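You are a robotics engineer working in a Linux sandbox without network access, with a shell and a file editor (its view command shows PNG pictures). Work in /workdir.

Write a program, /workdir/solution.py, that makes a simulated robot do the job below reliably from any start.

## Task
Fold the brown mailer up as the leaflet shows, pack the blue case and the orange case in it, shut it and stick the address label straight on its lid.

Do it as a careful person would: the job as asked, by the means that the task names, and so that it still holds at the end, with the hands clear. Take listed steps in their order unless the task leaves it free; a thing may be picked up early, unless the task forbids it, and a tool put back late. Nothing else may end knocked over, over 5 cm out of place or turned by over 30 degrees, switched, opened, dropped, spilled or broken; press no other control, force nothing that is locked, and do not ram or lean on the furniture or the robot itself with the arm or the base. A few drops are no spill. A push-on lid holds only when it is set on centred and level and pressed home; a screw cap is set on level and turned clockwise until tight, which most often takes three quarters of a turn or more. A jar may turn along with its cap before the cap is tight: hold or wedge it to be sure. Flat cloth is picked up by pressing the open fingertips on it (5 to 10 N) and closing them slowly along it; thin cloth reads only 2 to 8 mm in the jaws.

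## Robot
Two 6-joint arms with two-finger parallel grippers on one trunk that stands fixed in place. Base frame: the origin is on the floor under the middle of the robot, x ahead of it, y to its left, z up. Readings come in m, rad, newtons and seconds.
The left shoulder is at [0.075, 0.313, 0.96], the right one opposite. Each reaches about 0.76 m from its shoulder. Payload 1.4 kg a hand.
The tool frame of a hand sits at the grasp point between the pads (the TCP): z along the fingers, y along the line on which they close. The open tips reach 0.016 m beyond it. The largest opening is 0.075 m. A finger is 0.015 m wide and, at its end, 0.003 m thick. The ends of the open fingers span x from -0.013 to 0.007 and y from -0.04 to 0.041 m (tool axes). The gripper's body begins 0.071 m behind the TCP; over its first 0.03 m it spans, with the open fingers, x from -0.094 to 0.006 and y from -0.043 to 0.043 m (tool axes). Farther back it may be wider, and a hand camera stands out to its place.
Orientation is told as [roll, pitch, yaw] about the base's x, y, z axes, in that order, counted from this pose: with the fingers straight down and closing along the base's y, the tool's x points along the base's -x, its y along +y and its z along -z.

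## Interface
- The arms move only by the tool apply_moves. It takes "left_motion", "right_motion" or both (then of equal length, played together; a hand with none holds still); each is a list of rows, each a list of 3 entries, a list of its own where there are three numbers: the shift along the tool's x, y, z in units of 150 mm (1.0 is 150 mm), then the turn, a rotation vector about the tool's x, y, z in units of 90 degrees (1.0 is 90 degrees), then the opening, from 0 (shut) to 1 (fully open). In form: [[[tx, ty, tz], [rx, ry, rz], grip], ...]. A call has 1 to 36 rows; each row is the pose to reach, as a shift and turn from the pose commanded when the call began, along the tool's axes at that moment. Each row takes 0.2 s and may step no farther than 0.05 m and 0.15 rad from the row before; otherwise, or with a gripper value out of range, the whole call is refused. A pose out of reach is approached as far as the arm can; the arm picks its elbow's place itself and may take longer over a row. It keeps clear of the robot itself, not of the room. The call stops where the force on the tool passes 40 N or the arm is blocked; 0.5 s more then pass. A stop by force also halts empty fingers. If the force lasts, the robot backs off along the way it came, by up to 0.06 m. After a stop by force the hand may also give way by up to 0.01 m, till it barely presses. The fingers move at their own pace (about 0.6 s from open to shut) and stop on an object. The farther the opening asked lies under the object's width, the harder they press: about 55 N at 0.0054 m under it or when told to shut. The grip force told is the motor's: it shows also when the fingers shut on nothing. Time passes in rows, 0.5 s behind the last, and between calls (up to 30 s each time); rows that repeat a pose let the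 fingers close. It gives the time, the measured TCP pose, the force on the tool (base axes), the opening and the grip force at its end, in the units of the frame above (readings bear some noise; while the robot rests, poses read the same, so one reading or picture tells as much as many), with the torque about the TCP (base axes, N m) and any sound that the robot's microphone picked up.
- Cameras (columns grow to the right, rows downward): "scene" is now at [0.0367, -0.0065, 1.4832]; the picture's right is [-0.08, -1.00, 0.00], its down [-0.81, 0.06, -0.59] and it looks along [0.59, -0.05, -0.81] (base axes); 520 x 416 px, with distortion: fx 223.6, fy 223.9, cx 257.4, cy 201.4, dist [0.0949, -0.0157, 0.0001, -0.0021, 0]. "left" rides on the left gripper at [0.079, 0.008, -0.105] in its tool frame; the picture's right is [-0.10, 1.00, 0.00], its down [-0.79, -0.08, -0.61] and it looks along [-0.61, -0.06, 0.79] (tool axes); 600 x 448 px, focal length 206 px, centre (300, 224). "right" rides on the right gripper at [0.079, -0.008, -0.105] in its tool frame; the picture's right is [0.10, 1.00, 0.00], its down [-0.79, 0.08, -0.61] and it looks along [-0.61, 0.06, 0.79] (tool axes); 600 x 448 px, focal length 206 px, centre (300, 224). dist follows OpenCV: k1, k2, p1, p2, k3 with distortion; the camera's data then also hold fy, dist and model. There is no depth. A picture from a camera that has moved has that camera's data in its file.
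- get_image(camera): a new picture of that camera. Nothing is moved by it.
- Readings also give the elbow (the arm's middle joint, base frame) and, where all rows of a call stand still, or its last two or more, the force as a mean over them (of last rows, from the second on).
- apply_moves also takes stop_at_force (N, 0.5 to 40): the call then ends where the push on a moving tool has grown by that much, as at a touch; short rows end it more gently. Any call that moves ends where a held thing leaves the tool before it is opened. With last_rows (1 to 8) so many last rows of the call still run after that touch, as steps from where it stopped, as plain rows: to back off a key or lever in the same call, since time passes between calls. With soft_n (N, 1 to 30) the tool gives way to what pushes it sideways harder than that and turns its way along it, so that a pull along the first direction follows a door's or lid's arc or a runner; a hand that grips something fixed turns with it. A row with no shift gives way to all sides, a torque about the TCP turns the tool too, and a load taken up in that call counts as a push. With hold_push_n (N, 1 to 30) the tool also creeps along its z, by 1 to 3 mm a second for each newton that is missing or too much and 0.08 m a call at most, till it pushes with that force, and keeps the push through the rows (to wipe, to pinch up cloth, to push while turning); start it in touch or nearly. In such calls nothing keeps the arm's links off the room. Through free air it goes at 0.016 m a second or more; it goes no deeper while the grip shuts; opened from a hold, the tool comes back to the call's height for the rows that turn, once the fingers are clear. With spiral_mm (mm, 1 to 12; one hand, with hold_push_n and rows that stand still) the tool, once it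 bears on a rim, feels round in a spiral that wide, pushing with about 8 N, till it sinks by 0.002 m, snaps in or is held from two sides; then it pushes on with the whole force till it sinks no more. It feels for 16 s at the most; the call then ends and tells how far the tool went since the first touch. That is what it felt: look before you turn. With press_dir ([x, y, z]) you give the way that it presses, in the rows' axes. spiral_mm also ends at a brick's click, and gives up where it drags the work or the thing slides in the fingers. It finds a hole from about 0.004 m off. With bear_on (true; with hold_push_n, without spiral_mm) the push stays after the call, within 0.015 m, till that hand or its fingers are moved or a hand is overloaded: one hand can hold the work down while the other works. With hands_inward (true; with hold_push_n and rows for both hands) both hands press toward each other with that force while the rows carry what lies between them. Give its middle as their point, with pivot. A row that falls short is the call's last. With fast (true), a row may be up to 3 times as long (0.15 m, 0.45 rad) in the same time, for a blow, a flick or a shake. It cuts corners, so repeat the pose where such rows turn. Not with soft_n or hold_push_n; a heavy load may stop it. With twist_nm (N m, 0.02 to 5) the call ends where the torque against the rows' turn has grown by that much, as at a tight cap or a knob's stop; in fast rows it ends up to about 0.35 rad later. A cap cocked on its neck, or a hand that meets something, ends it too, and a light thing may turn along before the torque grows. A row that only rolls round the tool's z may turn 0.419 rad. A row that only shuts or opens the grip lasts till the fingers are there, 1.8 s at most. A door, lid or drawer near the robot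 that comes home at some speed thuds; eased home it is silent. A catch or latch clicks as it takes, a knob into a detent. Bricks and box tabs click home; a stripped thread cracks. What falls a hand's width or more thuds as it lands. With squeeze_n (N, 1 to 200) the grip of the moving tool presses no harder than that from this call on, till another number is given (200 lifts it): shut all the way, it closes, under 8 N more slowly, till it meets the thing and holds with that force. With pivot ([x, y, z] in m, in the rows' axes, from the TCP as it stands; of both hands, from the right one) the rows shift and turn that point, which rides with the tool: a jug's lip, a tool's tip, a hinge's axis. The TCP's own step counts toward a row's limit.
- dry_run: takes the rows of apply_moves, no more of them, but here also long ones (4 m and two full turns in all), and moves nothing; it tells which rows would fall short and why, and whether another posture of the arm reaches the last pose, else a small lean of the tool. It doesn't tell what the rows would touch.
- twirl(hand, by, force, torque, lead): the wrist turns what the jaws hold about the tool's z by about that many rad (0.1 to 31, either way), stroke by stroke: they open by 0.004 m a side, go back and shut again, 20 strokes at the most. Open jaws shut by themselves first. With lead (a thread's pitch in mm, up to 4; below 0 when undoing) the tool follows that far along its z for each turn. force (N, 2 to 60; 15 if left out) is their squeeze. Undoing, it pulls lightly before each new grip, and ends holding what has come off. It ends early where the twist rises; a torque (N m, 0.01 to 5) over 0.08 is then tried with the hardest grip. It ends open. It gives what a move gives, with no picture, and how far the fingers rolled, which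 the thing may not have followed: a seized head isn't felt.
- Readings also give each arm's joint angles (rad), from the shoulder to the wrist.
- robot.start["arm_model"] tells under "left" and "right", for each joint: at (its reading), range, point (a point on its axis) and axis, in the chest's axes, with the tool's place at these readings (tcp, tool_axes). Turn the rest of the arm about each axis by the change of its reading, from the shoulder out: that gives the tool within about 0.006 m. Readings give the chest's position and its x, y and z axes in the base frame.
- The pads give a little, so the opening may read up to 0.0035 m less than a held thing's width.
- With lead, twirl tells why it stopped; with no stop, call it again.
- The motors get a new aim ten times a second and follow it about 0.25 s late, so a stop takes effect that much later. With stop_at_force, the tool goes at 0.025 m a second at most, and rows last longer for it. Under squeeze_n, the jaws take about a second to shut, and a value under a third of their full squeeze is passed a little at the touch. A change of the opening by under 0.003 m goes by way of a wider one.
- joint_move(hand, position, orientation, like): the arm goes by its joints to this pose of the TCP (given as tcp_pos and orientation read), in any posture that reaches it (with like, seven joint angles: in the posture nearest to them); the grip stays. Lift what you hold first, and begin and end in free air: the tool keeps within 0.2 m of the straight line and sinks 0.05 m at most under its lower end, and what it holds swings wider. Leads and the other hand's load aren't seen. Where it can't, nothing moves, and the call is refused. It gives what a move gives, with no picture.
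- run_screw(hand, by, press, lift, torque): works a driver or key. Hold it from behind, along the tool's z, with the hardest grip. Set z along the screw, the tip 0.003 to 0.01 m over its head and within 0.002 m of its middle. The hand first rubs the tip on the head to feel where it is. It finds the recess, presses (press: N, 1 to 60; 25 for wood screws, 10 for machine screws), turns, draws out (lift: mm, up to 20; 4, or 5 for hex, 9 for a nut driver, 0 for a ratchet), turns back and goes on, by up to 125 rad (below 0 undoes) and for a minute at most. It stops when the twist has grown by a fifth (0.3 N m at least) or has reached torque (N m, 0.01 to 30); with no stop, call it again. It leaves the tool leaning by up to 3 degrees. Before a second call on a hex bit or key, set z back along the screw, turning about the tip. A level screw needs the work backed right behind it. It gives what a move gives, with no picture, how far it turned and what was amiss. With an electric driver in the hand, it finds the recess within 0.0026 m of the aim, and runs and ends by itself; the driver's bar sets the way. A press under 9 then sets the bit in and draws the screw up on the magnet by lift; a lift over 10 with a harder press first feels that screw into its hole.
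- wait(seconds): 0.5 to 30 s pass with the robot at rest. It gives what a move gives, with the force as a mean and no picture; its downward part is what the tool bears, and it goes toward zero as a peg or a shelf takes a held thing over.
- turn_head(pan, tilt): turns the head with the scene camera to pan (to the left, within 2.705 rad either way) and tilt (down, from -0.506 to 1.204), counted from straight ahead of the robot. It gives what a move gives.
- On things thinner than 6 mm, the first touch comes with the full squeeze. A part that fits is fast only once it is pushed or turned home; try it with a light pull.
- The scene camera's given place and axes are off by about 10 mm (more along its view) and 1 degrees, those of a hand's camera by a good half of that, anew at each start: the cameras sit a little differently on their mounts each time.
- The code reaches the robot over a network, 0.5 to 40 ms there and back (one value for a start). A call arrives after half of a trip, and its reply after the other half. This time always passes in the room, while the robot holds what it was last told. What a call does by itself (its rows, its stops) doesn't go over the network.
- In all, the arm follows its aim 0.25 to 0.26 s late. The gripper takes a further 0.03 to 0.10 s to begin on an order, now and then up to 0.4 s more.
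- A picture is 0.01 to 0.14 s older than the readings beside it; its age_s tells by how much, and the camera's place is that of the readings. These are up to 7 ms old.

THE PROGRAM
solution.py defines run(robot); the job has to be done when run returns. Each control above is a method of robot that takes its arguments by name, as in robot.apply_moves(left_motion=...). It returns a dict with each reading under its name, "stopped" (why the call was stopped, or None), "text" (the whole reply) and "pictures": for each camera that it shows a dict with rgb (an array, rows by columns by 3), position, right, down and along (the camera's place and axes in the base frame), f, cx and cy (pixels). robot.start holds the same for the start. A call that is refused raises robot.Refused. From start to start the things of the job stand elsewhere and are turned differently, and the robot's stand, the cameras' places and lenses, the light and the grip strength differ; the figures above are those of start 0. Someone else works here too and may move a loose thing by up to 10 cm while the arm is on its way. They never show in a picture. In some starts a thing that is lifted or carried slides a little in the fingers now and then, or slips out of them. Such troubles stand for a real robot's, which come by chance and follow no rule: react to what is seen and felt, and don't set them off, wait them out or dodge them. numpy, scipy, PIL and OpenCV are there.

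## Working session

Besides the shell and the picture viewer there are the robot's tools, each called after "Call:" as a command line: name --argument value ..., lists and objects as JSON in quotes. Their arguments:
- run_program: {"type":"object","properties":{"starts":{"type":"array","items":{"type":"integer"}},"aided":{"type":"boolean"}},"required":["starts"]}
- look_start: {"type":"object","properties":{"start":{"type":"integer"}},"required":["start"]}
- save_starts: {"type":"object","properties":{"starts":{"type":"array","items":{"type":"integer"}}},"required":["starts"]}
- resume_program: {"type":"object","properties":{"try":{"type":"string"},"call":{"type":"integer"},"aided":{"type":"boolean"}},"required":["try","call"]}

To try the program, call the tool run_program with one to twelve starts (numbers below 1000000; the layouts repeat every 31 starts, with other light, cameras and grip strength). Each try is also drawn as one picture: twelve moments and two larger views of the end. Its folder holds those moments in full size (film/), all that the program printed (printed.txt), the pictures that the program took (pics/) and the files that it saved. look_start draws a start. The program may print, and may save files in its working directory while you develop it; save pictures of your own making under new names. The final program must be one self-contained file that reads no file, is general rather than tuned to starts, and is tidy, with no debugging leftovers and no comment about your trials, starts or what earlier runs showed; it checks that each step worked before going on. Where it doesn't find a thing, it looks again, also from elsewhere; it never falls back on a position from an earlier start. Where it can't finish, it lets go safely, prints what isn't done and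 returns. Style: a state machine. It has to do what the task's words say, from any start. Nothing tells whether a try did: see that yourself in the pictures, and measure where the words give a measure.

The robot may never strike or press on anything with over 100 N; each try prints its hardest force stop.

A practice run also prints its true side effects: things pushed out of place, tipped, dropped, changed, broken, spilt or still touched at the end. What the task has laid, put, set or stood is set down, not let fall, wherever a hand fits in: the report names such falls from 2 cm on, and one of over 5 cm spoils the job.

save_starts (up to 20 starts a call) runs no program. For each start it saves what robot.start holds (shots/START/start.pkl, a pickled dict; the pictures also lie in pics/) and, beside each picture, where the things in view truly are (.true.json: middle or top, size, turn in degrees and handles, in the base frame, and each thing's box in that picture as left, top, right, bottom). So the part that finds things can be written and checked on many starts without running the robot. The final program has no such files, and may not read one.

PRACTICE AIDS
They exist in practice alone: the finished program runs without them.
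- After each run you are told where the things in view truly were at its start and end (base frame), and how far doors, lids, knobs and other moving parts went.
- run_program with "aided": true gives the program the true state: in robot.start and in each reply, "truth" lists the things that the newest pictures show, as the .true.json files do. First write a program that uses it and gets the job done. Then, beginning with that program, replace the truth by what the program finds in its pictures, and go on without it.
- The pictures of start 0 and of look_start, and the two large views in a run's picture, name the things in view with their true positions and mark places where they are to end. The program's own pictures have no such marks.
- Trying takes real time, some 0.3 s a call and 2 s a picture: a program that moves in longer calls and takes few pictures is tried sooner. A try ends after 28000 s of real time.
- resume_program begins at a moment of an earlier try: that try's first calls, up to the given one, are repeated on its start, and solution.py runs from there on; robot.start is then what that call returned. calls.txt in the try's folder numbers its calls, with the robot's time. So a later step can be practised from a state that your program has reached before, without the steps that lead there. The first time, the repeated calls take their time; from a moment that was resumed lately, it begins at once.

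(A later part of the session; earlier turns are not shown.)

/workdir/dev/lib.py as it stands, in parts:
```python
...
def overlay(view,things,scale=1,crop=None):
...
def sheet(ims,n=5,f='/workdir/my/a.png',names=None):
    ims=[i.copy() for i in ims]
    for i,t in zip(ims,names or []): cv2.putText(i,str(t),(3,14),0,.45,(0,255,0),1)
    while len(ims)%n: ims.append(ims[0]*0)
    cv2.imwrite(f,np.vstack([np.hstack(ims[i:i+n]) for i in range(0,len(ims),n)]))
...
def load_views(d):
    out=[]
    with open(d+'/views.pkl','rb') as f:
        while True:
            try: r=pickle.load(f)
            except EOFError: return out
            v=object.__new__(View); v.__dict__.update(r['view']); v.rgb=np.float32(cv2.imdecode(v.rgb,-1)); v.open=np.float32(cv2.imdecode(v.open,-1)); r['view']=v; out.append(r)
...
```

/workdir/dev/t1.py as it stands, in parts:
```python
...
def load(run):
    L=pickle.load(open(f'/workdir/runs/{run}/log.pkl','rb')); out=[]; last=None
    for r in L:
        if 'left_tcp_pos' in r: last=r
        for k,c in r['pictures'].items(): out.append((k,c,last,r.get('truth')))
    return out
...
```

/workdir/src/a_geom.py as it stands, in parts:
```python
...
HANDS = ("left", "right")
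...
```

Call:
run_program --starts '[0,2,4,5,9,12,17,22]' --aided true

```text
start 0: the program ran to its end; ended at 224 s after 103 calls; force stops 0; side effects: none; picture: runs/078_start0/film.png
truly, at the start (base frame, m): brown mailer middle [0.465, 0.047, 0.741], turned -126.0 degrees; blue case middle [0.493, 0.319, 0.748], turned 154.0 degrees; brown mailer inside top [0.468, 0.044, 0.743], turned -126.0 degrees; orange case middle [0.668, 0.281, 0.748], turned -102.0 degrees; address label middle [0.542, -0.262, 0.815], turned -116.0 degrees; brown mailer right front ear middle [0.344, 0.009, 0.741], turned to -0.0 degrees (shut 90.0, open 0.0); brown mailer right inner wall middle [0.364, -0.093, 0.741], turned to -0.0 degrees (shut 90.0, open 0.0); brown mailer right wall top middle [0.382, -0.068, 0.741], turned to -0.0 degrees (shut 90.0, open 0.0); brown mailer right outer wall middle [0.4, -0.043, 0.741], turned to -0.0 degrees (shut 90.0, open 0.0); brown mailer front wall middle [0.403, 0.092, 0.741], turned to 0.0 degrees (shut 90.0, open 0.0); brown mailer right back ear middle [0.467, -0.08, 0.741], turned to 0.0 degrees (shut 90.0, open 0.0); yellow lead middle [0.413, 0.512, 0.743]; brown mailer back wall middle [0.527, 0.001, 0.741], turned to -0.0 degrees (shut 90.0, open 0.0); yellow plug middle [0.39, 0.638, 0.747], turned 5.0 degrees; brown mailer right lid wing middle [0.535, -0.117, 0.741], turned to 0.0 degrees (shut 90.0, open 0.0); brown mailer left front ear middle [0.463, 0.173, 0.741], turned to -0.0 degrees (shut 90.0, open 0.0)
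truly, at the end (base frame, m): brown mailer middle [0.465, 0.047, 0.741], turned -126.0 degrees; blue case middle [0.493, 0.319, 0.748], turned 154.0 degrees; brown mailer inside top [0.468, 0.044, 0.743], turned -126.0 degrees; orange case middle [0.668, 0.281, 0.748], turned -102.0 degrees; address label middle [0.542, -0.262, 0.815], turned -116.0 degrees; yellow lead middle [0.413, 0.512, 0.743]; green lead middle [0.497, 0.512, 0.743]; yellow plug middle [0.39, 0.638, 0.747], turned 5.0 degrees; yellow plug middle [0.436, 0.638, 0.747], turned 1.0 degrees; green plug middle [0.474, 0.638, 0.747], turned 177.0 degrees; label feeder middle [0.585, -0.282, 0.777], turned -116.0 degrees; brown mailer left front ear middle [0.463, 0.173, 0.741], turned to -0.0 degrees (shut 90.0, open 0.0); green plug middle [0.52, 0.638, 0.747], turned 1.0 degrees; brown mailer right inner wall middle [0.364, -0.093, 0.741], turned to -0.0 degrees (shut 90.0, open 0.0); brown mailer front wall middle [0.403, 0.092, 0.741], turned to 0.0 degrees (shut 90.0, open 0.0); green knurled adaptor middle [0.56, -0.675, 0.767], turned -90.0 degrees
truly, parts that move: brown mailer right front ear turns from 90 (shut) to 0 (open) degrees: -0 at the start, -0 to -0 on the way, -0 at the end; brown mailer right inner wall turns from 90 (shut) to 0 (open) degrees: -0 at the start, -0 to -0 on the way, -0 at the end; brown mailer right wall top turns from 90 (shut) to 0 (open) degrees: -0 at the start, -0 to -0 on the way, -0 at the end; brown mailer right outer wall turns from 90 (shut) to 0 (open) degrees: -0 at the start, -0 to -0 on the way, -0 at the end; brown mailer front wall turns from 90 (shut) to 0 (open) degrees: 0 at the start, 0 to 0 on the way, 0 at the end; brown mailer right back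 ear turns from 90 (shut) to 0 (open) degrees: 0 at the start, 0 to 0 on the way, 0 at the end; brown mailer back wall turns from 90 (shut) to 0 (open) degrees: -0 at the start, -0 to -0 on the way, -0 at the end; brown mailer right lid wing turns from 90 (shut) to 0 (open) degrees: 0 at the start, 0 to 0 on the way, 0 at the end

start 2: the program ran to its end; ended at 220 s after 108 calls; force stops 0; side effects: none; picture: runs/078_start2/film.png
truly, at the start (base frame, m): brown mailer middle [0.382, 0.059, 0.741], turned -106.0 degrees; blue case middle [0.427, 0.284, 0.748], turned 76.0 degrees; brown mailer inside top [0.385, 0.058, 0.743], turned -106.0 degrees; orange case middle [0.24, 0.156, 0.748], turned -120.0 degrees; address label middle [0.509, -0.315, 0.815], turned -77.0 degrees; brown mailer right inner wall middle [0.334, -0.106, 0.741], turned to -0.0 degrees (shut 90.0, open 0.0); brown mailer right wall top middle [0.342, -0.077, 0.741], turned to -0.0 degrees (shut 90.0, open 0.0); brown mailer left front ear middle [0.337, 0.178, 0.741], turned to -0.0 degrees (shut 90.0, open 0.0); brown mailer right outer wall middle [0.351, -0.047, 0.741], turned to -0.0 degrees (shut 90.0, open 0.0); brown mailer right front ear middle [0.281, -0.017, 0.741], turned to -0.0 degrees (shut 90.0, open 0.0); brown mailer left wall top middle [0.421, 0.195, 0.741], turned to -0.0 degrees (shut 90.0, open 0.0); brown mailer left inner wall middle [0.43, 0.224, 0.741], turned to -0.0 degrees (shut 90.0, open 0.0); brown mailer left outer wall middle [0.413, 0.166, 0.741], turned to -0.0 degrees (shut 90.0, open 0.0); brown mailer right back ear middle [0.426, -0.059, 0.741], turned to 0.0 degrees (shut 90.0, open 0.0); brown mailer front wall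 middle [0.308, 0.081, 0.741], turned to 0.0 degrees (shut 90.0, open 0.0); brown mailer left back ear middle [0.482, 0.135, 0.741], turned to 0.0 degrees (shut 90.0, open 0.0)
truly, at the end (base frame, m): brown mailer middle [0.382, 0.059, 0.741], turned -106.0 degrees; blue case middle [0.427, 0.284, 0.748], turned 76.0 degrees; brown mailer inside top [0.385, 0.058, 0.743], turned -106.0 degrees; orange case middle [0.24, 0.156, 0.748], turned -120.0 degrees; address label middle [0.509, -0.315, 0.815], turned -77.0 degrees; green lead middle [0.347, 0.462, 0.743]; yellow lead middle [0.263, 0.462, 0.743]; green plug middle [0.324, 0.588, 0.747], turned 177.0 degrees; yellow plug middle [0.286, 0.588, 0.747], turned 1.0 degrees; green plug middle [0.37, 0.588, 0.747], turned 1.0 degrees; yellow plug middle [0.24, 0.588, 0.747], turned 5.0 degrees; brown mailer left inner wall middle [0.43, 0.224, 0.741], turned to -0.0 degrees (shut 90.0, open 0.0); label feeder middle [0.556, -0.305, 0.777], turned -77.0 degrees; brown mailer left front ear middle [0.337, 0.178, 0.741], turned to -0.0 degrees (shut 90.0, open 0.0); brown mailer left wall top middle [0.421, 0.195, 0.741], turned to -0.0 degrees (shut 90.0, open 0.0); brown mailer left outer wall middle [0.413, 0.166, 0.741], turned to -0.0 degrees (shut 90.0, open 0.0)
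truly, parts that move: brown mailer right inner wall turns from 90 (shut) to 0 (open) degrees: -0 at the start, -0 to -0 on the way, -0 at the end; brown mailer right wall top turns from 90 (shut) to 0 (open) degrees: -0 at the start, -0 to -0 on the way, -0 at the end; brown mailer left front ear turns from 90 (shut) to 0 (open) degrees: -0 at the start, -0 to -0 on the way, -0 at the end; brown mailer right outer wall turns from 90 (shut) to 0 (open) degrees: -0 at the start, -0 to -0 on the way, -0 at the end; brown mailer right front ear turns from 90 (shut) to 0 (open) degrees: -0 at the start, -0 to -0 on the way, -0 at the end; brown mailer left wall top turns from 90 (shut) to 0 (open) degrees: -0 at the start, -0 to -0 on the way, -0 at the end; brown mailer left inner wall turns from 90 (shut) to 0 (open) degrees: -0 at the start, -0 to -0 on the way, -0 at the end; brown mailer left outer wall turns from 90 (shut) to 0 (open) degrees: -0 at the start, -0 to -0 on the way, -0 at the end

start 4: the program ran to its end; ended at 140 s after 66 calls; force stops 0; side effects: none; picture: runs/078_start4/film.png
truly, at the start (base frame, m): brown mailer middle [0.353, 0.104, 0.741], turned -111.0 degrees; blue case middle [0.313, 0.351, 0.748], turned -69.0 degrees; brown mailer inside top [0.356, 0.102, 0.743], turned -111.0 degrees; orange case middle [0.542, 0.278, 0.748], turned -74.0 degrees; address label middle [0.406, -0.263, 0.815], turned -56.0 degrees; brown mailer right inner wall middle [0.291, -0.057, 0.741], turned to -0.0 degrees (shut 90.0, open 0.0); brown mailer right wall top middle [0.302, -0.029, 0.741], turned to -0.0 degrees (shut 90.0, open 0.0); brown mailer right outer wall middle [0.313, 0.0, 0.741], turned to -0.0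 degrees (shut 90.0, open 0.0); brown mailer right front ear middle [0.246, 0.036, 0.741], turned to -0.0 degrees (shut 90.0, open 0.0); brown mailer left inner wall middle [0.414, 0.264, 0.741], turned to -0.0 degrees (shut 90.0, open 0.0); brown mailer left wall top middle [0.403, 0.236, 0.741], turned to -0.0 degrees (shut 90.0, open 0.0); brown mailer right back ear middle [0.387, -0.018, 0.741], turned to 0.0 degrees (shut 90.0, open 0.0); brown mailer left front ear middle [0.318, 0.225, 0.741], turned to -0.0 degrees (shut 90.0, open 0.0); brown mailer left outer wall middle [0.392, 0.207, 0.741], turned to -0.0 degrees (shut 90.0, open 0.0); brown mailer front wall middle [0.281, 0.131, 0.741], turned to 0.0 degrees (shut 90.0, open 0.0); brown mailer back wall middle [0.425, 0.076, 0.741], turned to -0.0 degrees (shut 90.0, open 0.0)
truly, at the end (base frame, m): brown mailer middle [0.353, 0.104, 0.741], turned -111.0 degrees; blue case middle [0.313, 0.351, 0.748], turned -69.0 degrees; brown mailer inside top [0.356, 0.102, 0.743], turned -111.0 degrees; orange case middle [0.542, 0.278, 0.748], turned -74.0 degrees; address label middle [0.406, -0.263, 0.815], turned -56.0 degrees; yellow lead middle [0.313, 0.562, 0.743]; green lead middle [0.397, 0.562, 0.743]; brown mailer left inner wall middle [0.414, 0.264, 0.741], turned to -0.0 degrees (shut 90.0, open 0.0); brown mailer left front ear middle [0.318, 0.225, 0.741], turned to -0.0 degrees (shut 90.0, open 0.0); brown mailer left wall top middle [0.403, 0.236, 0.741], turned to -0.0 degrees (shut 90.0, open 0.0); label feeder middle [0.446, -0.237, 0.777], turned -56.0 degrees; brown mailer left outer wall middle [0.392, 0.207, 0.741], turned to -0.0 degrees (shut 90.0, open 0.0); green knurled adaptor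 middle [0.46, -0.625, 0.767], turned -90.0 degrees; yellow plug middle [0.336, 0.688, 0.747], turned 1.0 degrees; brown mailer front wall middle [0.281, 0.131, 0.741], turned to 0.0 degrees (shut 90.0, open 0.0); green plug middle [0.374, 0.688, 0.747], turned 177.0 degrees
truly, parts that move: brown mailer right inner wall turns from 90 (shut) to 0 (open) degrees: -0 at the start, -0 to -0 on the way, -0 at the end; brown mailer right wall top turns from 90 (shut) to 0 (open) degrees: -0 at the start, -0 to -0 on the way, -0 at the end; brown mailer right outer wall turns from 90 (shut) to 0 (open) degrees: -0 at the start, -0 to -0 on the way, -0 at the end; brown mailer right front ear turns from 90 (shut) to 0 (open) degrees: -0 at the start, -0 to -0 on the way, -0 at the end; brown mailer left inner wall turns from 90 (shut) to 0 (open) degrees: -0 at the start, -0 to -0 on the way, -0 at the end; brown mailer left wall top turns from 90 (shut) to 0 (open) degrees: -0 at the start, -0 to -0 on the way, -0 at the end; brown mailer right back ear turns from 90 (shut) to 0 (open) degrees: 0 at the start, 0 to 0 on the way, 0 at the end; brown mailer left front ear turns from 90 (shut) to 0 (open) degrees: -0 at the start, -0 to -0 on the way, -0 at the end

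start 5: the program ran to its end; ended at 233 s after 107 calls; force stops 0; side effects: none; picture: runs/078_start5/film.png
truly, at the start (base frame, m): brown mailer middle [0.488, -0.024, 0.741], turned 100.0 degrees; blue case middle [0.442, 0.272, 0.748], turned -165.0 degrees; brown mailer inside top [0.484, -0.025, 0.743], turned 100.0 degrees; orange case middle [0.355, 0.271, 0.748], turned 4.0 degrees; address label middle [0.5, -0.318, 0.815], turned -70.0 degrees; brown mailer right lid wing middle [0.322, 0.04, 0.741], turned to 0.0 degrees (shut 90.0, open 0.0); brown mailer tuck flap middle [0.268, -0.063, 0.741], turned to -0.0 degrees (shut 90.0, open 0.0); brown mailer right back ear middle [0.396, 0.063, 0.741], turned to 0.0 degrees (shut 90.0, open 0.0); brown mailer lid middle [0.338, -0.051, 0.741], turned to -0.0 degrees (shut 90.0, open 0.0); brown mailer right inner wall middle [0.458, 0.145, 0.741], turned to -0.0 degrees (shut 90.0, open 0.0); brown mailer left lid wing middle [0.354, -0.141, 0.741], turned to 0.0 degrees (shut 90.0, open 0.0); brown mailer right wall top middle [0.463, 0.116, 0.741], turned to -0.0 degrees (shut 90.0, open 0.0); brown mailer right outer wall middle [0.469, 0.085, 0.741], turned to -0.0 degrees (shut 90.0, open 0.0); brown mailer back wall middle [0.412, -0.038, 0.741], turned to -0.0 degrees (shut 90.0, open 0.0); brown mailer left back ear middle [0.432, -0.137, 0.741], turned to 0.0 degrees (shut 90.0, open 0.0); brown mailer right front ear middle [0.545, 0.089, 0.741], turned to -0.0 degrees (shut 90.0, open 0.0)
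truly, at the end (base frame, m): brown mailer middle [0.488, -0.024, 0.741], turned 100.0 degrees; blue case middle [0.442, 0.272, 0.748], turned -165.0 degrees; brown mailer inside top [0.484, -0.025, 0.743], turned 100.0 degrees; orange case middle [0.355, 0.271, 0.748], turned 4.0 degrees; address label middle [0.5, -0.318, 0.815], turned -70.0 degrees; yellow lead middle [0.313, 0.512, 0.743]; green lead middle [0.397, 0.512, 0.743]; yellow plug middle [0.29, 0.638, 0.747], turned 5.0 degrees; yellow plug middle [0.336, 0.638, 0.747], turned 1.0 degrees; green plug middle [0.374, 0.638, 0.747], turned 177.0 degrees; label feeder middle [0.546, -0.302, 0.777], turned -70.0 degrees; green plug middle [0.42, 0.638, 0.747], turned 1.0 degrees; green knurled adaptor middle [0.46, -0.675, 0.767], turned -90.0 degrees; brown mailer left lid wing middle [0.354, -0.141, 0.741], turned to 0.0 degrees (shut 90.0, open 0.0); brown mailer left inner wall middle [0.518, -0.193, 0.741], turned to -0.0 degrees (shut 90.0, open 0.0); brown mailer left back ear middle [0.432, -0.137, 0.741], turned to 0.0 degrees (shut 90.0, open 0.0)
truly, parts that move: brown mailer right lid wing turns from 90 (shut) to 0 (open) degrees: 0 at the start, 0 to 0 on the way, 0 at the end; brown mailer tuck flap turns from 90 (shut) to 0 (open) degrees: -0 at the start, -0 to -0 on the way, -0 at the end; brown mailer right back ear turns from 90 (shut) to 0 (open) degrees: 0 at the start, 0 to 0 on the way, 0 at the end; brown mailer lid turns from 90 (shut) to 0 (open) degrees: -0 at the start, -0 to -0 on the way, -0 at the end; brown mailer right inner wall turns from 90 (shut) to 0 (open) degrees: -0 at the start, -0 to -0 on the way, -0 at the end; brown mailer left lid wing turns from 90 (shut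) to 0 (open) degrees: 0 at the start, 0 to 0 on the way, 0 at the end; brown mailer right wall top turns from 90 (shut) to 0 (open) degrees: -0 at the start, -0 to -0 on the way, -0 at the end; brown mailer right outer wall turns from 90 (shut) to 0 (open) degrees: -0 at the start, -0 to -0 on the way, -0 at the end

start 9: the program ran to its end; ended at 188 s after 87 calls; force stops 0; side effects: none; picture: runs/078_start9/film.png
truly, at the start (base frame, m): brown mailer middle [0.457, 0.099, 0.741], turned 145.0 degrees; blue case middle [0.371, 0.362, 0.748], turned 110.0 degrees; brown mailer inside top [0.455, 0.095, 0.743], turned 145.0 degrees; orange case middle [0.615, 0.362, 0.748], turned -58.0 degrees; address label middle [0.435, -0.241, 0.815], turned -66.0 degrees; brown mailer right lid wing middle [0.294, 0.026, 0.741], turned to 0.0 degrees (shut 90.0, open 0.0); brown mailer right front ear middle [0.418, 0.219, 0.741], turned to -0.0 degrees (shut 90.0, open 0.0); brown mailer right inner wall middle [0.317, 0.197, 0.741], turned to -0.0 degrees (shut 90.0, open 0.0); brown mailer right wall top middle [0.341, 0.18, 0.741], turned to -0.0 degrees (shut 90.0, open 0.0); brown mailer tuck flap middle [0.328, -0.085, 0.741], turned to -0.0 degrees (shut 90.0, open 0.0); brown mailer right outer wall middle [0.366, 0.162, 0.741], turned to -0.0 degrees (shut 90.0, open 0.0); brown mailer lid middle [0.37, -0.026, 0.741], turned to -0.0 degrees (shut 90.0, open 0.0); brown mailer right back ear middle [0.331, 0.095, 0.741], turned to 0.0 degrees (shut 90.0, open 0.0); brown mailer back wall middle [0.413, 0.035, 0.741], turned to -0.0 degrees (shut 90.0, open 0.0); brown mailer front wall middle [0.501, 0.161, 0.741], turned to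 0.0 degrees (shut 90.0, open 0.0); brown mailer left lid wing middle [0.445, -0.079, 0.741], turned to 0.0 degrees (shut 90.0, open 0.0)
truly, at the end (base frame, m): brown mailer middle [0.457, 0.099, 0.741], turned 145.0 degrees; blue case middle [0.371, 0.362, 0.748], turned 110.0 degrees; brown mailer inside top [0.455, 0.095, 0.743], turned 145.0 degrees; orange case middle [0.615, 0.362, 0.748], turned -58.0 degrees; address label middle [0.435, -0.241, 0.815], turned -66.0 degrees; yellow lead middle [0.313, 0.562, 0.743]; green lead middle [0.397, 0.562, 0.743]; brown mailer right inner wall middle [0.317, 0.197, 0.741], turned to -0.0 degrees (shut 90.0, open 0.0); label feeder middle [0.479, -0.222, 0.777], turned -66.0 degrees; green knurled adaptor middle [0.46, -0.625, 0.767], turned -90.0 degrees; brown mailer right front ear middle [0.418, 0.219, 0.741], turned to -0.0 degrees (shut 90.0, open 0.0); brown mailer right wall top middle [0.341, 0.18, 0.741], turned to -0.0 degrees (shut 90.0, open 0.0); yellow plug middle [0.29, 0.688, 0.747], turned 5.0 degrees; yellow plug middle [0.336, 0.688, 0.747], turned 1.0 degrees; brown mailer right outer wall middle [0.366, 0.162, 0.741], turned to -0.0 degrees (shut 90.0, open 0.0); green plug middle [0.374, 0.688, 0.747], turned 178.0 degrees
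truly, parts that move: brown mailer right lid wing turns from 90 (shut) to 0 (open) degrees: 0 at the start, 0 to 0 on the way, 0 at the end; brown mailer right front ear turns from 90 (shut) to 0 (open) degrees: -0 at the start, -0 to -0 on the way, -0 at the end; brown mailer right inner wall turns from 90 (shut) to 0 (open) degrees: -0 at the start, -0 to -0 on the way, -0 at the end; brown mailer right wall top turns from 90 (shut) to 0 (open) degrees: -0 at the start, -0 to -0 on the way, -0 at the end; brown mailer tuck flap turns from 90 (shut) to 0 (open) degrees: -0 at the start, -0 to -0 on the way, -0 at the end; brown mailer right outer wall turns from 90 (shut) to 0 (open) degrees: -0 at the start, -0 to -0 on the way, -0 at the end; brown mailer lid turns from 90 (shut) to 0 (open) degrees: -0 at the start, -0 to -0 on the way, -0 at the end; brown mailer right back ear turns from 90 (shut) to 0 (open) degrees: 0 at the start, 0 to 0 on the way, 0 at the end

start 12: the program ran to its end; ended at 7 s after 4 calls; force stops 0; side effects: none; picture: runs/078_start12/film.png
truly, at the start (base frame, m): brown mailer middle [0.38, 0.001, 0.741], turned -118.0 degrees; blue case middle [0.309, 0.281, 0.748], turned 117.0 degrees; brown mailer inside top [0.383, -0.001, 0.743], turned -118.0 degrees; orange case middle [0.427, 0.333, 0.748], turned 79.0 degrees; address label middle [0.48, -0.281, 0.815], turned -79.0 degrees; brown mailer right front ear middle [0.265, -0.053, 0.741], turned to -0.0 degrees (shut 90.0, open 0.0); brown mailer right wall top middle [0.313, -0.125, 0.741], turned to -0.0 degrees (shut 90.0, open 0.0); brown mailer right outer wall middle [0.328, -0.097, 0.741], turned to -0.0 degrees (shut 90.0, open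 0.0); brown mailer right inner wall middle [0.299, -0.151, 0.741], turned to -0.0 degrees (shut 90.0, open 0.0); brown mailer left front ear middle [0.36, 0.126, 0.741], turned to -0.0 degrees (shut 90.0, open 0.0); brown mailer front wall middle [0.312, 0.037, 0.741], turned to 0.0 degrees (shut 90.0, open 0.0); brown mailer right back ear middle [0.399, -0.124, 0.741], turned to 0.0 degrees (shut 90.0, open 0.0); brown mailer left outer wall middle [0.431, 0.099, 0.741], turned to -0.0 degrees (shut 90.0, open 0.0); brown mailer left wall top middle [0.446, 0.126, 0.741], turned to -0.0 degrees (shut 90.0, open 0.0); brown mailer left inner wall middle [0.46, 0.153, 0.741], turned to -0.0 degrees (shut 90.0, open 0.0); brown mailer back wall middle [0.448, -0.035, 0.741], turned to -0.0 degrees (shut 90.0, open 0.0)
truly, at the end (base frame, m): brown mailer middle [0.38, 0.001, 0.741], turned -118.0 degrees; blue case middle [0.309, 0.281, 0.748], turned 117.0 degrees; brown mailer inside top [0.383, -0.001, 0.743], turned -118.0 degrees; orange case middle [0.427, 0.333, 0.748], turned 79.0 degrees; address label middle [0.48, -0.281, 0.815], turned -79.0 degrees; yellow lead middle [0.313, 0.512, 0.743]; green lead middle [0.397, 0.512, 0.743]; yellow plug middle [0.29, 0.638, 0.747], turned 5.0 degrees; yellow plug middle [0.336, 0.638, 0.747], turned 1.0 degrees; green plug middle [0.374, 0.638, 0.747], turned 177.0 degrees; label feeder middle [0.527, -0.272, 0.777], turned -79.0 degrees; green plug middle [0.42, 0.638, 0.747], turned 1.0 degrees; brown mailer right inner wall middle [0.299, -0.151, 0.741], turned to -0.0 degrees (shut 90.0, open 0.0); brown mailer right wall top middle [0.313, -0.125, 0.741], turned to -0.0 degrees (shut 90.0, open 0.0); green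 knurled adaptor middle [0.46, -0.675, 0.767], turned -90.0 degrees; brown mailer left front ear middle [0.36, 0.126, 0.741], turned to -0.0 degrees (shut 90.0, open 0.0)
truly, parts that move: brown mailer right front ear turns from 90 (shut) to 0 (open) degrees: -0 at the start, -0 to -0 on the way, -0 at the end; brown mailer right wall top turns from 90 (shut) to 0 (open) degrees: -0 at the start, -0 to -0 on the way, -0 at the end; brown mailer right outer wall turns from 90 (shut) to 0 (open) degrees: -0 at the start, -0 to -0 on the way, -0 at the end; brown mailer right inner wall turns from 90 (shut) to 0 (open) degrees: -0 at the start, -0 to -0 on the way, -0 at the end; brown mailer left front ear turns from 90 (shut) to 0 (open) degrees: -0 at the start, -0 to -0 on the way, -0 at the end; brown mailer front wall turns from 90 (shut) to 0 (open) degrees: 0 at the start, 0 to 0 on the way, 0 at the end; brown mailer right back ear turns from 90 (shut) to 0 (open) degrees: 0 at the start, 0 to 0 on the way, 0 at the end; brown mailer left outer wall turns from 90 (shut) to 0 (open) degrees: -0 at the start, -0 to -0 on the way, -0 at the end

start 17: the program ran to its end; ended at 139 s after 65 calls; force stops 0; side effects: none; picture: runs/078_start17/film.png
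truly, at the start (base frame, m): brown mailer middle [0.527, -0.126, 0.741], turned 13.0 degrees; blue case middle [0.359, 0.137, 0.748], turned -65.0 degrees; brown mailer inside top [0.526, -0.122, 0.743], turned 13.0 degrees; orange case middle [0.415, 0.305, 0.748], turned -175.0 degrees; address label middle [0.414, -0.359, 0.815], turned -78.0 degrees; brown mailer left inner wall middle [0.36, -0.165, 0.741], turned to -0.0 degrees (shut 90.0, open 0.0); brown mailer left wall top middle [0.389, -0.158, 0.741], turned to -0.0 degrees (shut 90.0, open 0.0); brown mailer left outer wall middle [0.419, -0.151, 0.741], turned to -0.0 degrees (shut 90.0, open 0.0); brown mailer left front ear middle [0.445, -0.223, 0.741], turned to -0.0 degrees (shut 90.0, open 0.0); brown mailer left back ear middle [0.411, -0.075, 0.741], turned to 0.0 degrees (shut 90.0, open 0.0); brown mailer left lid wing middle [0.403, 0.002, 0.741], turned to 0.0 degrees (shut 90.0, open 0.0); brown mailer tuck flap middle [0.476, 0.092, 0.741], turned to -0.0 degrees (shut 90.0, open 0.0); label feeder middle [0.461, -0.349, 0.777], turned -78.0 degrees; brown mailer front wall middle [0.544, -0.201, 0.741], turned to 0.0 degrees (shut 90.0, open 0.0); brown mailer back wall middle [0.51, -0.051, 0.741], turned to -0.0 degrees (shut 90.0, open 0.0); brown mailer lid middle [0.493, 0.022, 0.741], turned to -0.0 degrees (shut 90.0, open 0.0)
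truly, at the end (base frame, m): brown mailer middle [0.527, -0.126, 0.741], turned 13.0 degrees; blue case middle [0.359, 0.137, 0.748], turned -65.0 degrees; brown mailer inside top [0.526, -0.122, 0.743], turned 13.0 degrees; orange case middle [0.415, 0.305, 0.748], turned -175.0 degrees; address label middle [0.414, -0.359, 0.815], turned -78.0 degrees; yellow lead middle [0.363, 0.462, 0.743]; label feeder middle [0.461, -0.349, 0.777], turned -78.0 degrees; green lead middle [0.447, 0.462, 0.743]; yellow plug middle [0.34, 0.588, 0.747], turned 5.0 degrees; yellow plug middle [0.386, 0.588, 0.747], turned 1.0 degrees; green plug middle [0.424, 0.588, 0.747], turned 177.0 degrees; green plug middle [0.47, 0.588, 0.747], turned 1.0 degrees; brown mailer left front ear middle [0.445, -0.223, 0.741], turned to -0.0 degrees (shut 90.0, open 0.0); brown mailer left inner wall middle [0.36, -0.165, 0.741], turned to -0.0 degrees (shut 90.0, open 0.0); brown mailer left wall top middle [0.389, -0.158, 0.741], turned to -0.0 degrees (shut 90.0, open 0.0); brown mailer left outer wall middle [0.419, -0.151, 0.741], turned to -0.0 degrees (shut 90.0, open 0.0)
truly, parts that move: brown mailer left inner wall turns from 90 (shut) to 0 (open) degrees: -0 at the start, -0 to -0 on the way, -0 at the end; brown mailer left wall top turns from 90 (shut) to 0 (open) degrees: -0 at the start, -0 to -0 on the way, -0 at the end; brown mailer left outer wall turns from 90 (shut) to 0 (open) degrees: -0 at the start, -0 to -0 on the way, -0 at the end; brown mailer left front ear turns from 90 (shut) to 0 (open) degrees: -0 at the start, -0 to -0 on the way, -0 at the end; brown mailer left back ear turns from 90 (shut) to 0 (open) degrees: 0 at the start, 0 to 0 on the way, 0 at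 the end; brown mailer left lid wing turns from 90 (shut) to 0 (open) degrees: 0 at the start, 0 to 0 on the way, 0 at the end; brown mailer tuck flap turns from 90 (shut) to 0 (open) degrees: -0 at the start, -0 to -0 on the way, -0 at the end; brown mailer front wall turns from 90 (shut) to 0 (open) degrees: 0 at the start, 0 to 0 on the way, 0 at the end

start 22: the program ran to its end; ended at 172 s after 80 calls; force stops 0; side effects: none; picture: runs/078_start22/film.png
truly, at the start (base frame, m): brown mailer middle [0.443, -0.041, 0.741], turned -15.0 degrees; blue case middle [0.383, 0.3, 0.748], turned -168.0 degrees; brown mailer inside top [0.444, -0.037, 0.743], turned -15.0 degrees; orange case middle [0.626, 0.235, 0.748], turned -180.0 degrees; address label middle [0.495, -0.363, 0.815], turned -90.0 degrees; brown mailer left front ear middle [0.325, -0.087, 0.741], turned to -0.0 degrees (shut 90.0, open 0.0); brown mailer front wall middle [0.422, -0.115, 0.741], turned to 0.0 degrees (shut 90.0, open 0.0); brown mailer left outer wall middle [0.336, -0.012, 0.741], turned to -0.0 degrees (shut 90.0, open 0.0); brown mailer left wall top middle [0.306, -0.003, 0.741], turned to -0.0 degrees (shut 90.0, open 0.0); brown mailer left inner wall middle [0.277, 0.004, 0.741], turned to -0.0 degrees (shut 90.0, open 0.0); brown mailer left back ear middle [0.365, 0.059, 0.741], turned to 0.0 degrees (shut 90.0, open 0.0); brown mailer left lid wing middle [0.394, 0.131, 0.741], turned to 0.0 degrees (shut 90.0, open 0.0); brown mailer right front ear middle [0.52, -0.14, 0.741], turned to -0.0 degrees (shut 90.0, open 0.0); brown mailer back wall middle [0.463, 0.034, 0.741], turned to -0.0 degrees (shut 90.0, open 0.0); brown mailer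 lid middle [0.483, 0.106, 0.741], turned to -0.0 degrees (shut 90.0, open 0.0); brown mailer right outer wall middle [0.55, -0.07, 0.741], turned to -0.0 degrees (shut 90.0, open 0.0)
truly, at the end (base frame, m): brown mailer middle [0.443, -0.041, 0.741], turned -15.0 degrees; blue case middle [0.383, 0.3, 0.748], turned -168.0 degrees; brown mailer inside top [0.444, -0.037, 0.743], turned -15.0 degrees; orange case middle [0.626, 0.235, 0.748], turned -180.0 degrees; address label middle [0.495, -0.363, 0.815], turned -90.0 degrees; brown mailer left lid wing middle [0.394, 0.131, 0.741], turned to 0.0 degrees (shut 90.0, open 0.0); brown mailer tuck flap middle [0.502, 0.175, 0.741], turned to -0.0 degrees (shut 90.0, open 0.0); brown mailer lid middle [0.483, 0.106, 0.741], turned to -0.0 degrees (shut 90.0, open 0.0); brown mailer left back ear middle [0.365, 0.059, 0.741], turned to 0.0 degrees (shut 90.0, open 0.0); brown mailer back wall middle [0.463, 0.034, 0.741], turned to -0.0 degrees (shut 90.0, open 0.0); yellow lead middle [0.363, 0.462, 0.743]; green lead middle [0.447, 0.462, 0.743]; brown mailer right lid wing middle [0.572, 0.082, 0.741], turned to 0.0 degrees (shut 90.0, open 0.0); brown mailer left outer wall middle [0.336, -0.012, 0.741], turned to -0.0 degrees (shut 90.0, open 0.0); brown mailer left wall top middle [0.306, -0.003, 0.741], turned to -0.0 degrees (shut 90.0, open 0.0); brown mailer left inner wall middle [0.277, 0.004, 0.741], turned to -0.0 degrees (shut 90.0, open 0.0)
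truly, parts that move: brown mailer left front ear turns from 90 (shut) to 0 (open) degrees: -0 at the start, -0 to -0 on the way, -0 at the end; brown mailer front wall turns from 90 (shut) to 0 (open) degrees: 0 at the start, 0 to 0 on the way, 0 at the end; brown mailer left outer wall turns from 90 (shut) to 0 (open) degrees: -0 at the start, -0 to -0 on the way, -0 at the end; brown mailer left wall top turns from 90 (shut) to 0 (open) degrees: -0 at the start, -0 to -0 on the way, -0 at the end; brown mailer left inner wall turns from 90 (shut) to 0 (open) degrees: -0 at the start, -0 to -0 on the way, -0 at the end; brown mailer left back ear turns from 90 (shut) to 0 (open) degrees: 0 at the start, 0 to 0 on the way, 0 at the end; brown mailer left lid wing turns from 90 (shut) to 0 (open) degrees: 0 at the start, 0 to 0 on the way, 0 at the end; brown mailer right front ear turns from 90 (shut) to 0 (open) degrees: -0 at the start, -0 to -0 on the way, -0 at the end
```

```bash
cd /workdir; for d in runs/078_*; do echo "== $d"; grep -v '^ *[0-9]* sight' $d/log.txt | grep -v ' case \|kept\|label filled' | cut -c1-260 | tail -22; grep -c ' sight' $d/log.txt; done
```

```text
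== runs/078_start0
   6 blank <x 448 yaw 234 y 19> n127/0.44 sd 0.6 0.6 0.2
   6 belief-truth first brow -17 -28 -0.4 blue -11 -38 1.1 oran -18 -39 -3.5 addr -20 -14 -0.3
   6 edge 0.338
 142 solved rms 1.25 (([ 0.1, -1.4,  0.8,  0.8,  1.3, -2.4]), ([-0.2, -5.2,  1.4]), ([ 1.6, -5.9,  7.5])) (([ 0.1, -1.9,  0.8, -1.4,  0.1, -0.7]), ([-9. ,  1.3, -1.3]), ([-1.7, -1.8, -6.1]))
 142 belief-truth after brow -10 -1 0.1 blue -9 -0 1.0 oran -10 -2 -2.9 addr -8 1 0.5
 154 touch left 0 0 [442.3 227.3] [-1.4 -1.4 -2.8] ballz 0.0
 162 touch left 45 130 [418.8 215.3] [-3.9  2.9  1.2] ballz -3.0
 174 touch left 55 180 [455.8 242.1] [0.7 4.1 1.1] ballz -1.9
 185 touch left 40 70 [380.  198.2] [-1.   1.4 -0.6] ballz -2.2
 197 touch right 0 0 [ 433.5 -147.2] [ 0.4 -1.7 -2.9] ballz 0.0
 206 touch right 45 -130 [ 465.4 -150.8] [0.  1.8 0.3] ballz -3.0
 217 touch right 55 180 [ 442.3 -227.3] [-1.   2.6  0.1] ballz -1.9
30
== runs/078_start12
   7 blank <x 405 yaw 243 y -1> n274/0.97 sd 0.3 0.3 0.1
   7 Traceback (most recent call last):  File "solution.py", line 1045, in run    c.survey(v); compare(c,'first'); note('edge',float(c.bench.edge))    ~~~~~~~~^^^  File "solution.py", line 893, in survey    self.find_label(view)    ~~~~~~~~~~~~~~~^^^^^^  File 
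0
== runs/078_start17
   7 blank <x 538 yaw 13 y -114> n166/0.58 sd 0.5 0.4 0.1
   7 belief-truth first brow 11 12 -0.2 blue 11 21 2.3 oran 10 27 -0.3 addr 16 7 0.6
   7 edge 0.308
 139 Traceback (most recent call last):  File "solution.py", line 1046, in run    c.calibrate(14)    ~~~~~~~~~~~^^^^  File "solution.py", line 956, in calibrate    raise Trouble("the hands' cameras saw too little")<run_path>.Trouble: the hands' cameras saw too
30
== runs/078_start2
   7 blank <x 379 yaw 254 y 61> n275/0.97 sd 0.3 0.4 0.1
   7 belief-truth first brow -3 2 -0.1 blue -3 -2 -0.5 oran -1 1 0.0 addr -1 5 0.2
   7 edge 0.203
 128 solved rms 1.02 (([-0.2, -1.6,  0.2, -0.2, -2.2, -1.5]), ([-5.3,  0.6, -1. ]), ([-1. , -2.2, 10.2])) (([-0.2, -1.9,  1. ,  1.2,  1.3,  4.8]), ([-1.7,  0.1, -1.3]), ([ 8.3,  0.6, -1.2]))
 128 belief-truth after brow -9 -3 -0.8 blue -6 -5 -0.8 oran -8 -2 -0.5 addr -12 -2 -0.4
 140 touch left 0 0 [309. 232.] [ 0.2  0.4 -0. ] ballz 0.0
 148 touch left 45 130 [503.3 201.2] [-3.6  1.6 -0. ] ballz -3.0
 159 touch left 55 180 [550.9 225.8] [-0.5  1.1 -2. ] ballz -1.9
 172 touch left 40 70 [270.4 211.1] [-0.4  2.7  1.4] ballz -2.2
 183 touch right 0 0 [ 441.2 -168.6] [-1.8 -1.1 -2.5] ballz 0.0
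 193 touch right 45 -130 [ 383.1 -150.8] [-0.6  3.2  1.9] ballz -3.0
 204 touch right 55 180 [ 468.9 -204.8] [ 0.   3.  -0.2] ballz -1.9
 216 touch right 40 -70 [ 412.3 -128. ] [-0.1  1.1 -0.8] ballz -2.2
30
== runs/078_start22
   8 blank <x 455 yaw 345 y -32> n237/0.83 sd 0.5 0.4 0.1
   8 belief-truth first brow 12 9 -0.1 blue 6 12 0.5 oran 11 12 0.4 addr 11 5 1.2
   8 edge 0.303
 142 solved rms 1.14 (([ 0. , -1.8,  0.8,  0.4, -0.9, -1.9]), ([ 6.1, -1.6, -1.5]), ([ 3. , -1.1, -4. ])) (([ 0.4, -1.7,  0.3, -2.4,  2.1, -4.6]), ([-11. ,   3.5,   0.4]), ([ 1.3, -5.2, -4.7]))
 142 belief-truth after brow -3 -3 -0.6 blue 0 -3 -0.4 oran -4 -6 -0.2 addr -1 -3 1.2
 153 touch left 0 0 [415.  227.3] [-3.3 -1.4 -2.1] ballz 0.0
 162 touch left 45 130 [342.8 199.9] [-1.   2.9  2. ] ballz -3.0
 172    >> left hand out of reach, approached as far as the arm can: row 4 (row 4: the arm would meet the robot's body; short by 0.011 m and 0.035 rad)
 172 Traceback (most recent call last):  File "solution.py", line 1057, in run    c.run(h,w,w.but(push=[0,0,-3]),step=0.005,rest=1); z.append(c[h].tip()[2]-TABLE); c.run(h,w.but(push=[0,0,-10]),rest=1); z.append(c[h].tip()[2]-TABLE)                            
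30
== runs/078_start4
   7 blank <x 360 yaw 249 y 94> n257/0.90 sd 0.3 0.4 0.1
   7 belief-truth first brow 7 -10 -0.2 blue 9 -10 -1.8 oran 7 -12 -0.1 addr 8 -8 -0.7
   7 edge 0.258
 137 solved rms 1.19 (([-0.1, -1.4, -0.6,  6.9,  1.4, -0.2]), ([15.5, -2. , -8.5]), ([-6.5, -2.2,  4. ])) (([ 0.2, -1.6,  0.4, -3.5, -0.4, -0.1]), ([-17.8,   0.1,  -1.3]), ([ 7.2,  0. , -9.4]))
 137 belief-truth after brow -8 2 0.4 blue -8 2 -0.7 oran -9 4 0.2 addr -4 5 0.3
 137 Traceback (most recent call last):  File "solution.py", line 1056, in run    c.go(h,w.but(EZ*.03)); c.run(h,w.but(EZ*.012),rest=1); z=[c[h].tip()[2]-TABLE-.012]    ~~~~^^^^^^^^^^^^^^^^^  File "solution.py", line 833, in go    self.run(hand, *self.space(ha
30
== runs/078_start5
   7 blank <x 494 yaw 100 y -26> n259/0.90 sd 0.3 0.4 0.1
   7 belief-truth first brow 6 -2 -0.2 blue 8 1 -0.8 oran 6 1 -0.5 addr 6 -4 -2.7
   7 edge 0.258
 143 solved rms 1.88 (([-0.2, -1.3,  0.8,  0.8,  0.6,  1.1]), ([ 1.6, -2. ,  1.2]), ([-2.9, -3. , -0.5])) (([-0. , -1.6,  0.2, -0.5,  1.1,  1. ]), ([-7.4,  2. , -2.1]), ([1.3, 0.3, 0.6]))
 143 belief-truth after brow -7 -1 -0.1 blue -5 -2 -0.9 oran -6 -1 -0.7 addr -7 -1 -2.1
 155 touch left 0 0 [368.3 147.2] [ 0.5 -0.2 -1.1] ballz 0.0
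 163 touch left 45 130 [570.5 154.9] [-2.6 -0.6 -3. ] ballz -3.0
 174 touch left 55 180 [558.7 185.4] [ 0.1  1.9 -1.6] ballz -1.9
 187 touch left 40 70 [310.2 173.6] [-0.4  2.1  0.3] ballz -2.2
 198 touch right 0 0 [ 347.  -215.3] [-1.  -0.3 -0.8] ballz 0.0
 206 touch right 45 -130 [ 400.4 -242.1] [-2.9  2.9  1.7] ballz -3.0
 218 touch right 55 180 [ 435.2 -231.2] [-0.4  3.1  0. ] ballz -1.9
 230 touch right 40 -70 [ 290.9 -198.2] [1.  2.2 0.7] ballz -2.2
30
== runs/078_start9
   7 blank <x 456 yaw 145 y 104> n265/0.91 sd 0.4 0.4 0.1
   7 belief-truth first brow -1 5 -0.2 blue 1 3 -0.9 oran -6 1 1.4 addr 0 9 0.3
   7 edge 0.253
 133 solved rms 1.44 (([-0.1, -2. ,  1.5, -4.1, -1.5,  0.6]), ([-9.1,  1. ,  2.9]), ([ 5.8, -1.8,  3.1])) (([-0.2, -2.3,  0.9,  0.8,  1.6,  2.6]), ([ 1.2,  0.5, -4.3]), ([-15.9,  -5.3,   1.4]))
 133 belief-truth after brow -2 -4 -0.6 blue 3 -3 -1.1 oran 2 -5 0.7 addr -5 -2 -0.6
 145 touch left 0 0 [525.7 225.3] [-6.3 -2.8 -3.3] ballz 0.0
 154 touch left 45 130 [506.5 214.3] [-2.8  0.6 -0.6] ballz -3.0
 170 touch right 0 0 [493.  -86.9] [-2.9 -1.6 -2.9] ballz 0.0
 182 touch right 45 -130 [ 341.  -189.7] [-2.2  2.8  1.8] ballz -3.0
30
```

```bash
cd /workdir; grep -h 'label filled' runs/078_start12/log.txt; grep ' sight' runs/078_start17/log.txt | cut -c1-100 | awk '{print $(NF-7)}' | tr '\n' ' '; tail -1 runs/078_start4/log.txt | rev | cut -c1-100 | rev; grep -A1 -B1 'robot.s body' runs/078_start22/calls.txt | cut -c1-300 | head; cat > /tmp/c.py <<'E'
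import sys; sys.path.insert(0,'/workdir/dev')
from lib import *
for s in (0,2,4,5,9,17,22):
    S,tips,lens,first,last,st=pickle.load(open(f'/workdir/runs/078_start{s}/sightings.pkl','rb'))
    print(s,{h:(len(S[h]),len(tips[h]),(np.std(tips[h],0)*206).ravel().round(1).tolist() if tips[h] else None) for h in HANDS})
V=load_views('/workdir/runs/078_start12'); v=V[0]['view']
V2=load_views('/workdir/runs/078_start17')
ims=[cv2.resize(overlay(v,[]),(600,448))]+[overlay(r['view'],[]) for r in V2[3:30:5]]
sheet([cv2.resize(i,(450,336)) for i in ims[:6]],3)
E
python /tmp/c.py
```

```text
   7 label filled 0.20 0.77 <x 512 y -281 z 75 yaw -79> n55/0.95 sd 0.8 0.6 1.6
n286/1.00 n11/0.06 n146/0.99 n66/0.43 n46/0.19 n26/0.13 n40/0.22 n16/0.07 n36/0.14 n81/0.33 n240/1.00 n237/1.00 n177/0.99 n163/1.00 n65/0.41 n164/0.99 n227/1.00 n232/0.99 n239/0.99 n155/0.99 n233/0.99 n60/0.36 n216/0.98 n197/0.98 n278/0.99 n164/0.95 n84/0.48 n239/1.00 n178/0.98 n286/1.00 0 {'left': (13, 5, [0.1, 0.1, 0.1, 0.0]), 'right': (14, 3, [0.1, 0.3, 0.3, 0.2])}
2 {'left': (13, 7, [0.0, 0.1, 0.1, 0.1]), 'right': (11, 8, [1.6, 1.8, 0.1, 0.1])}
4 {'left': (11, 8, [0.0, 0.0, 0.1, 0.1]), 'right': (14, 2, [0.0, 0.0, 0.5, 0.0])}
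5 {'left': (12, 6, [0.1, 0.1, 0.2, 0.1]), 'right': (14, 4, [0.0, 0.1, 0.0, 0.0])}
9 {'left': (14, 5, [0.0, 0.1, 0.1, 0.2]), 'right': (11, 4, [0.0, 0.2, 0.1, 0.1])}
17 {'left': (5, 2, [0.0, 0.0, 0.1, 0.1]), 'right': (12, 3, [0.1, 0.0, 0.0, 0.0])}
22 {'left': (14, 6, [0.0, 0.1, 0.4, 0.1]), 'right': (10, 6, [0.0, 0.1, 0.1, 0.2])}bash: rev: command not found
bash: rev: command not found
```

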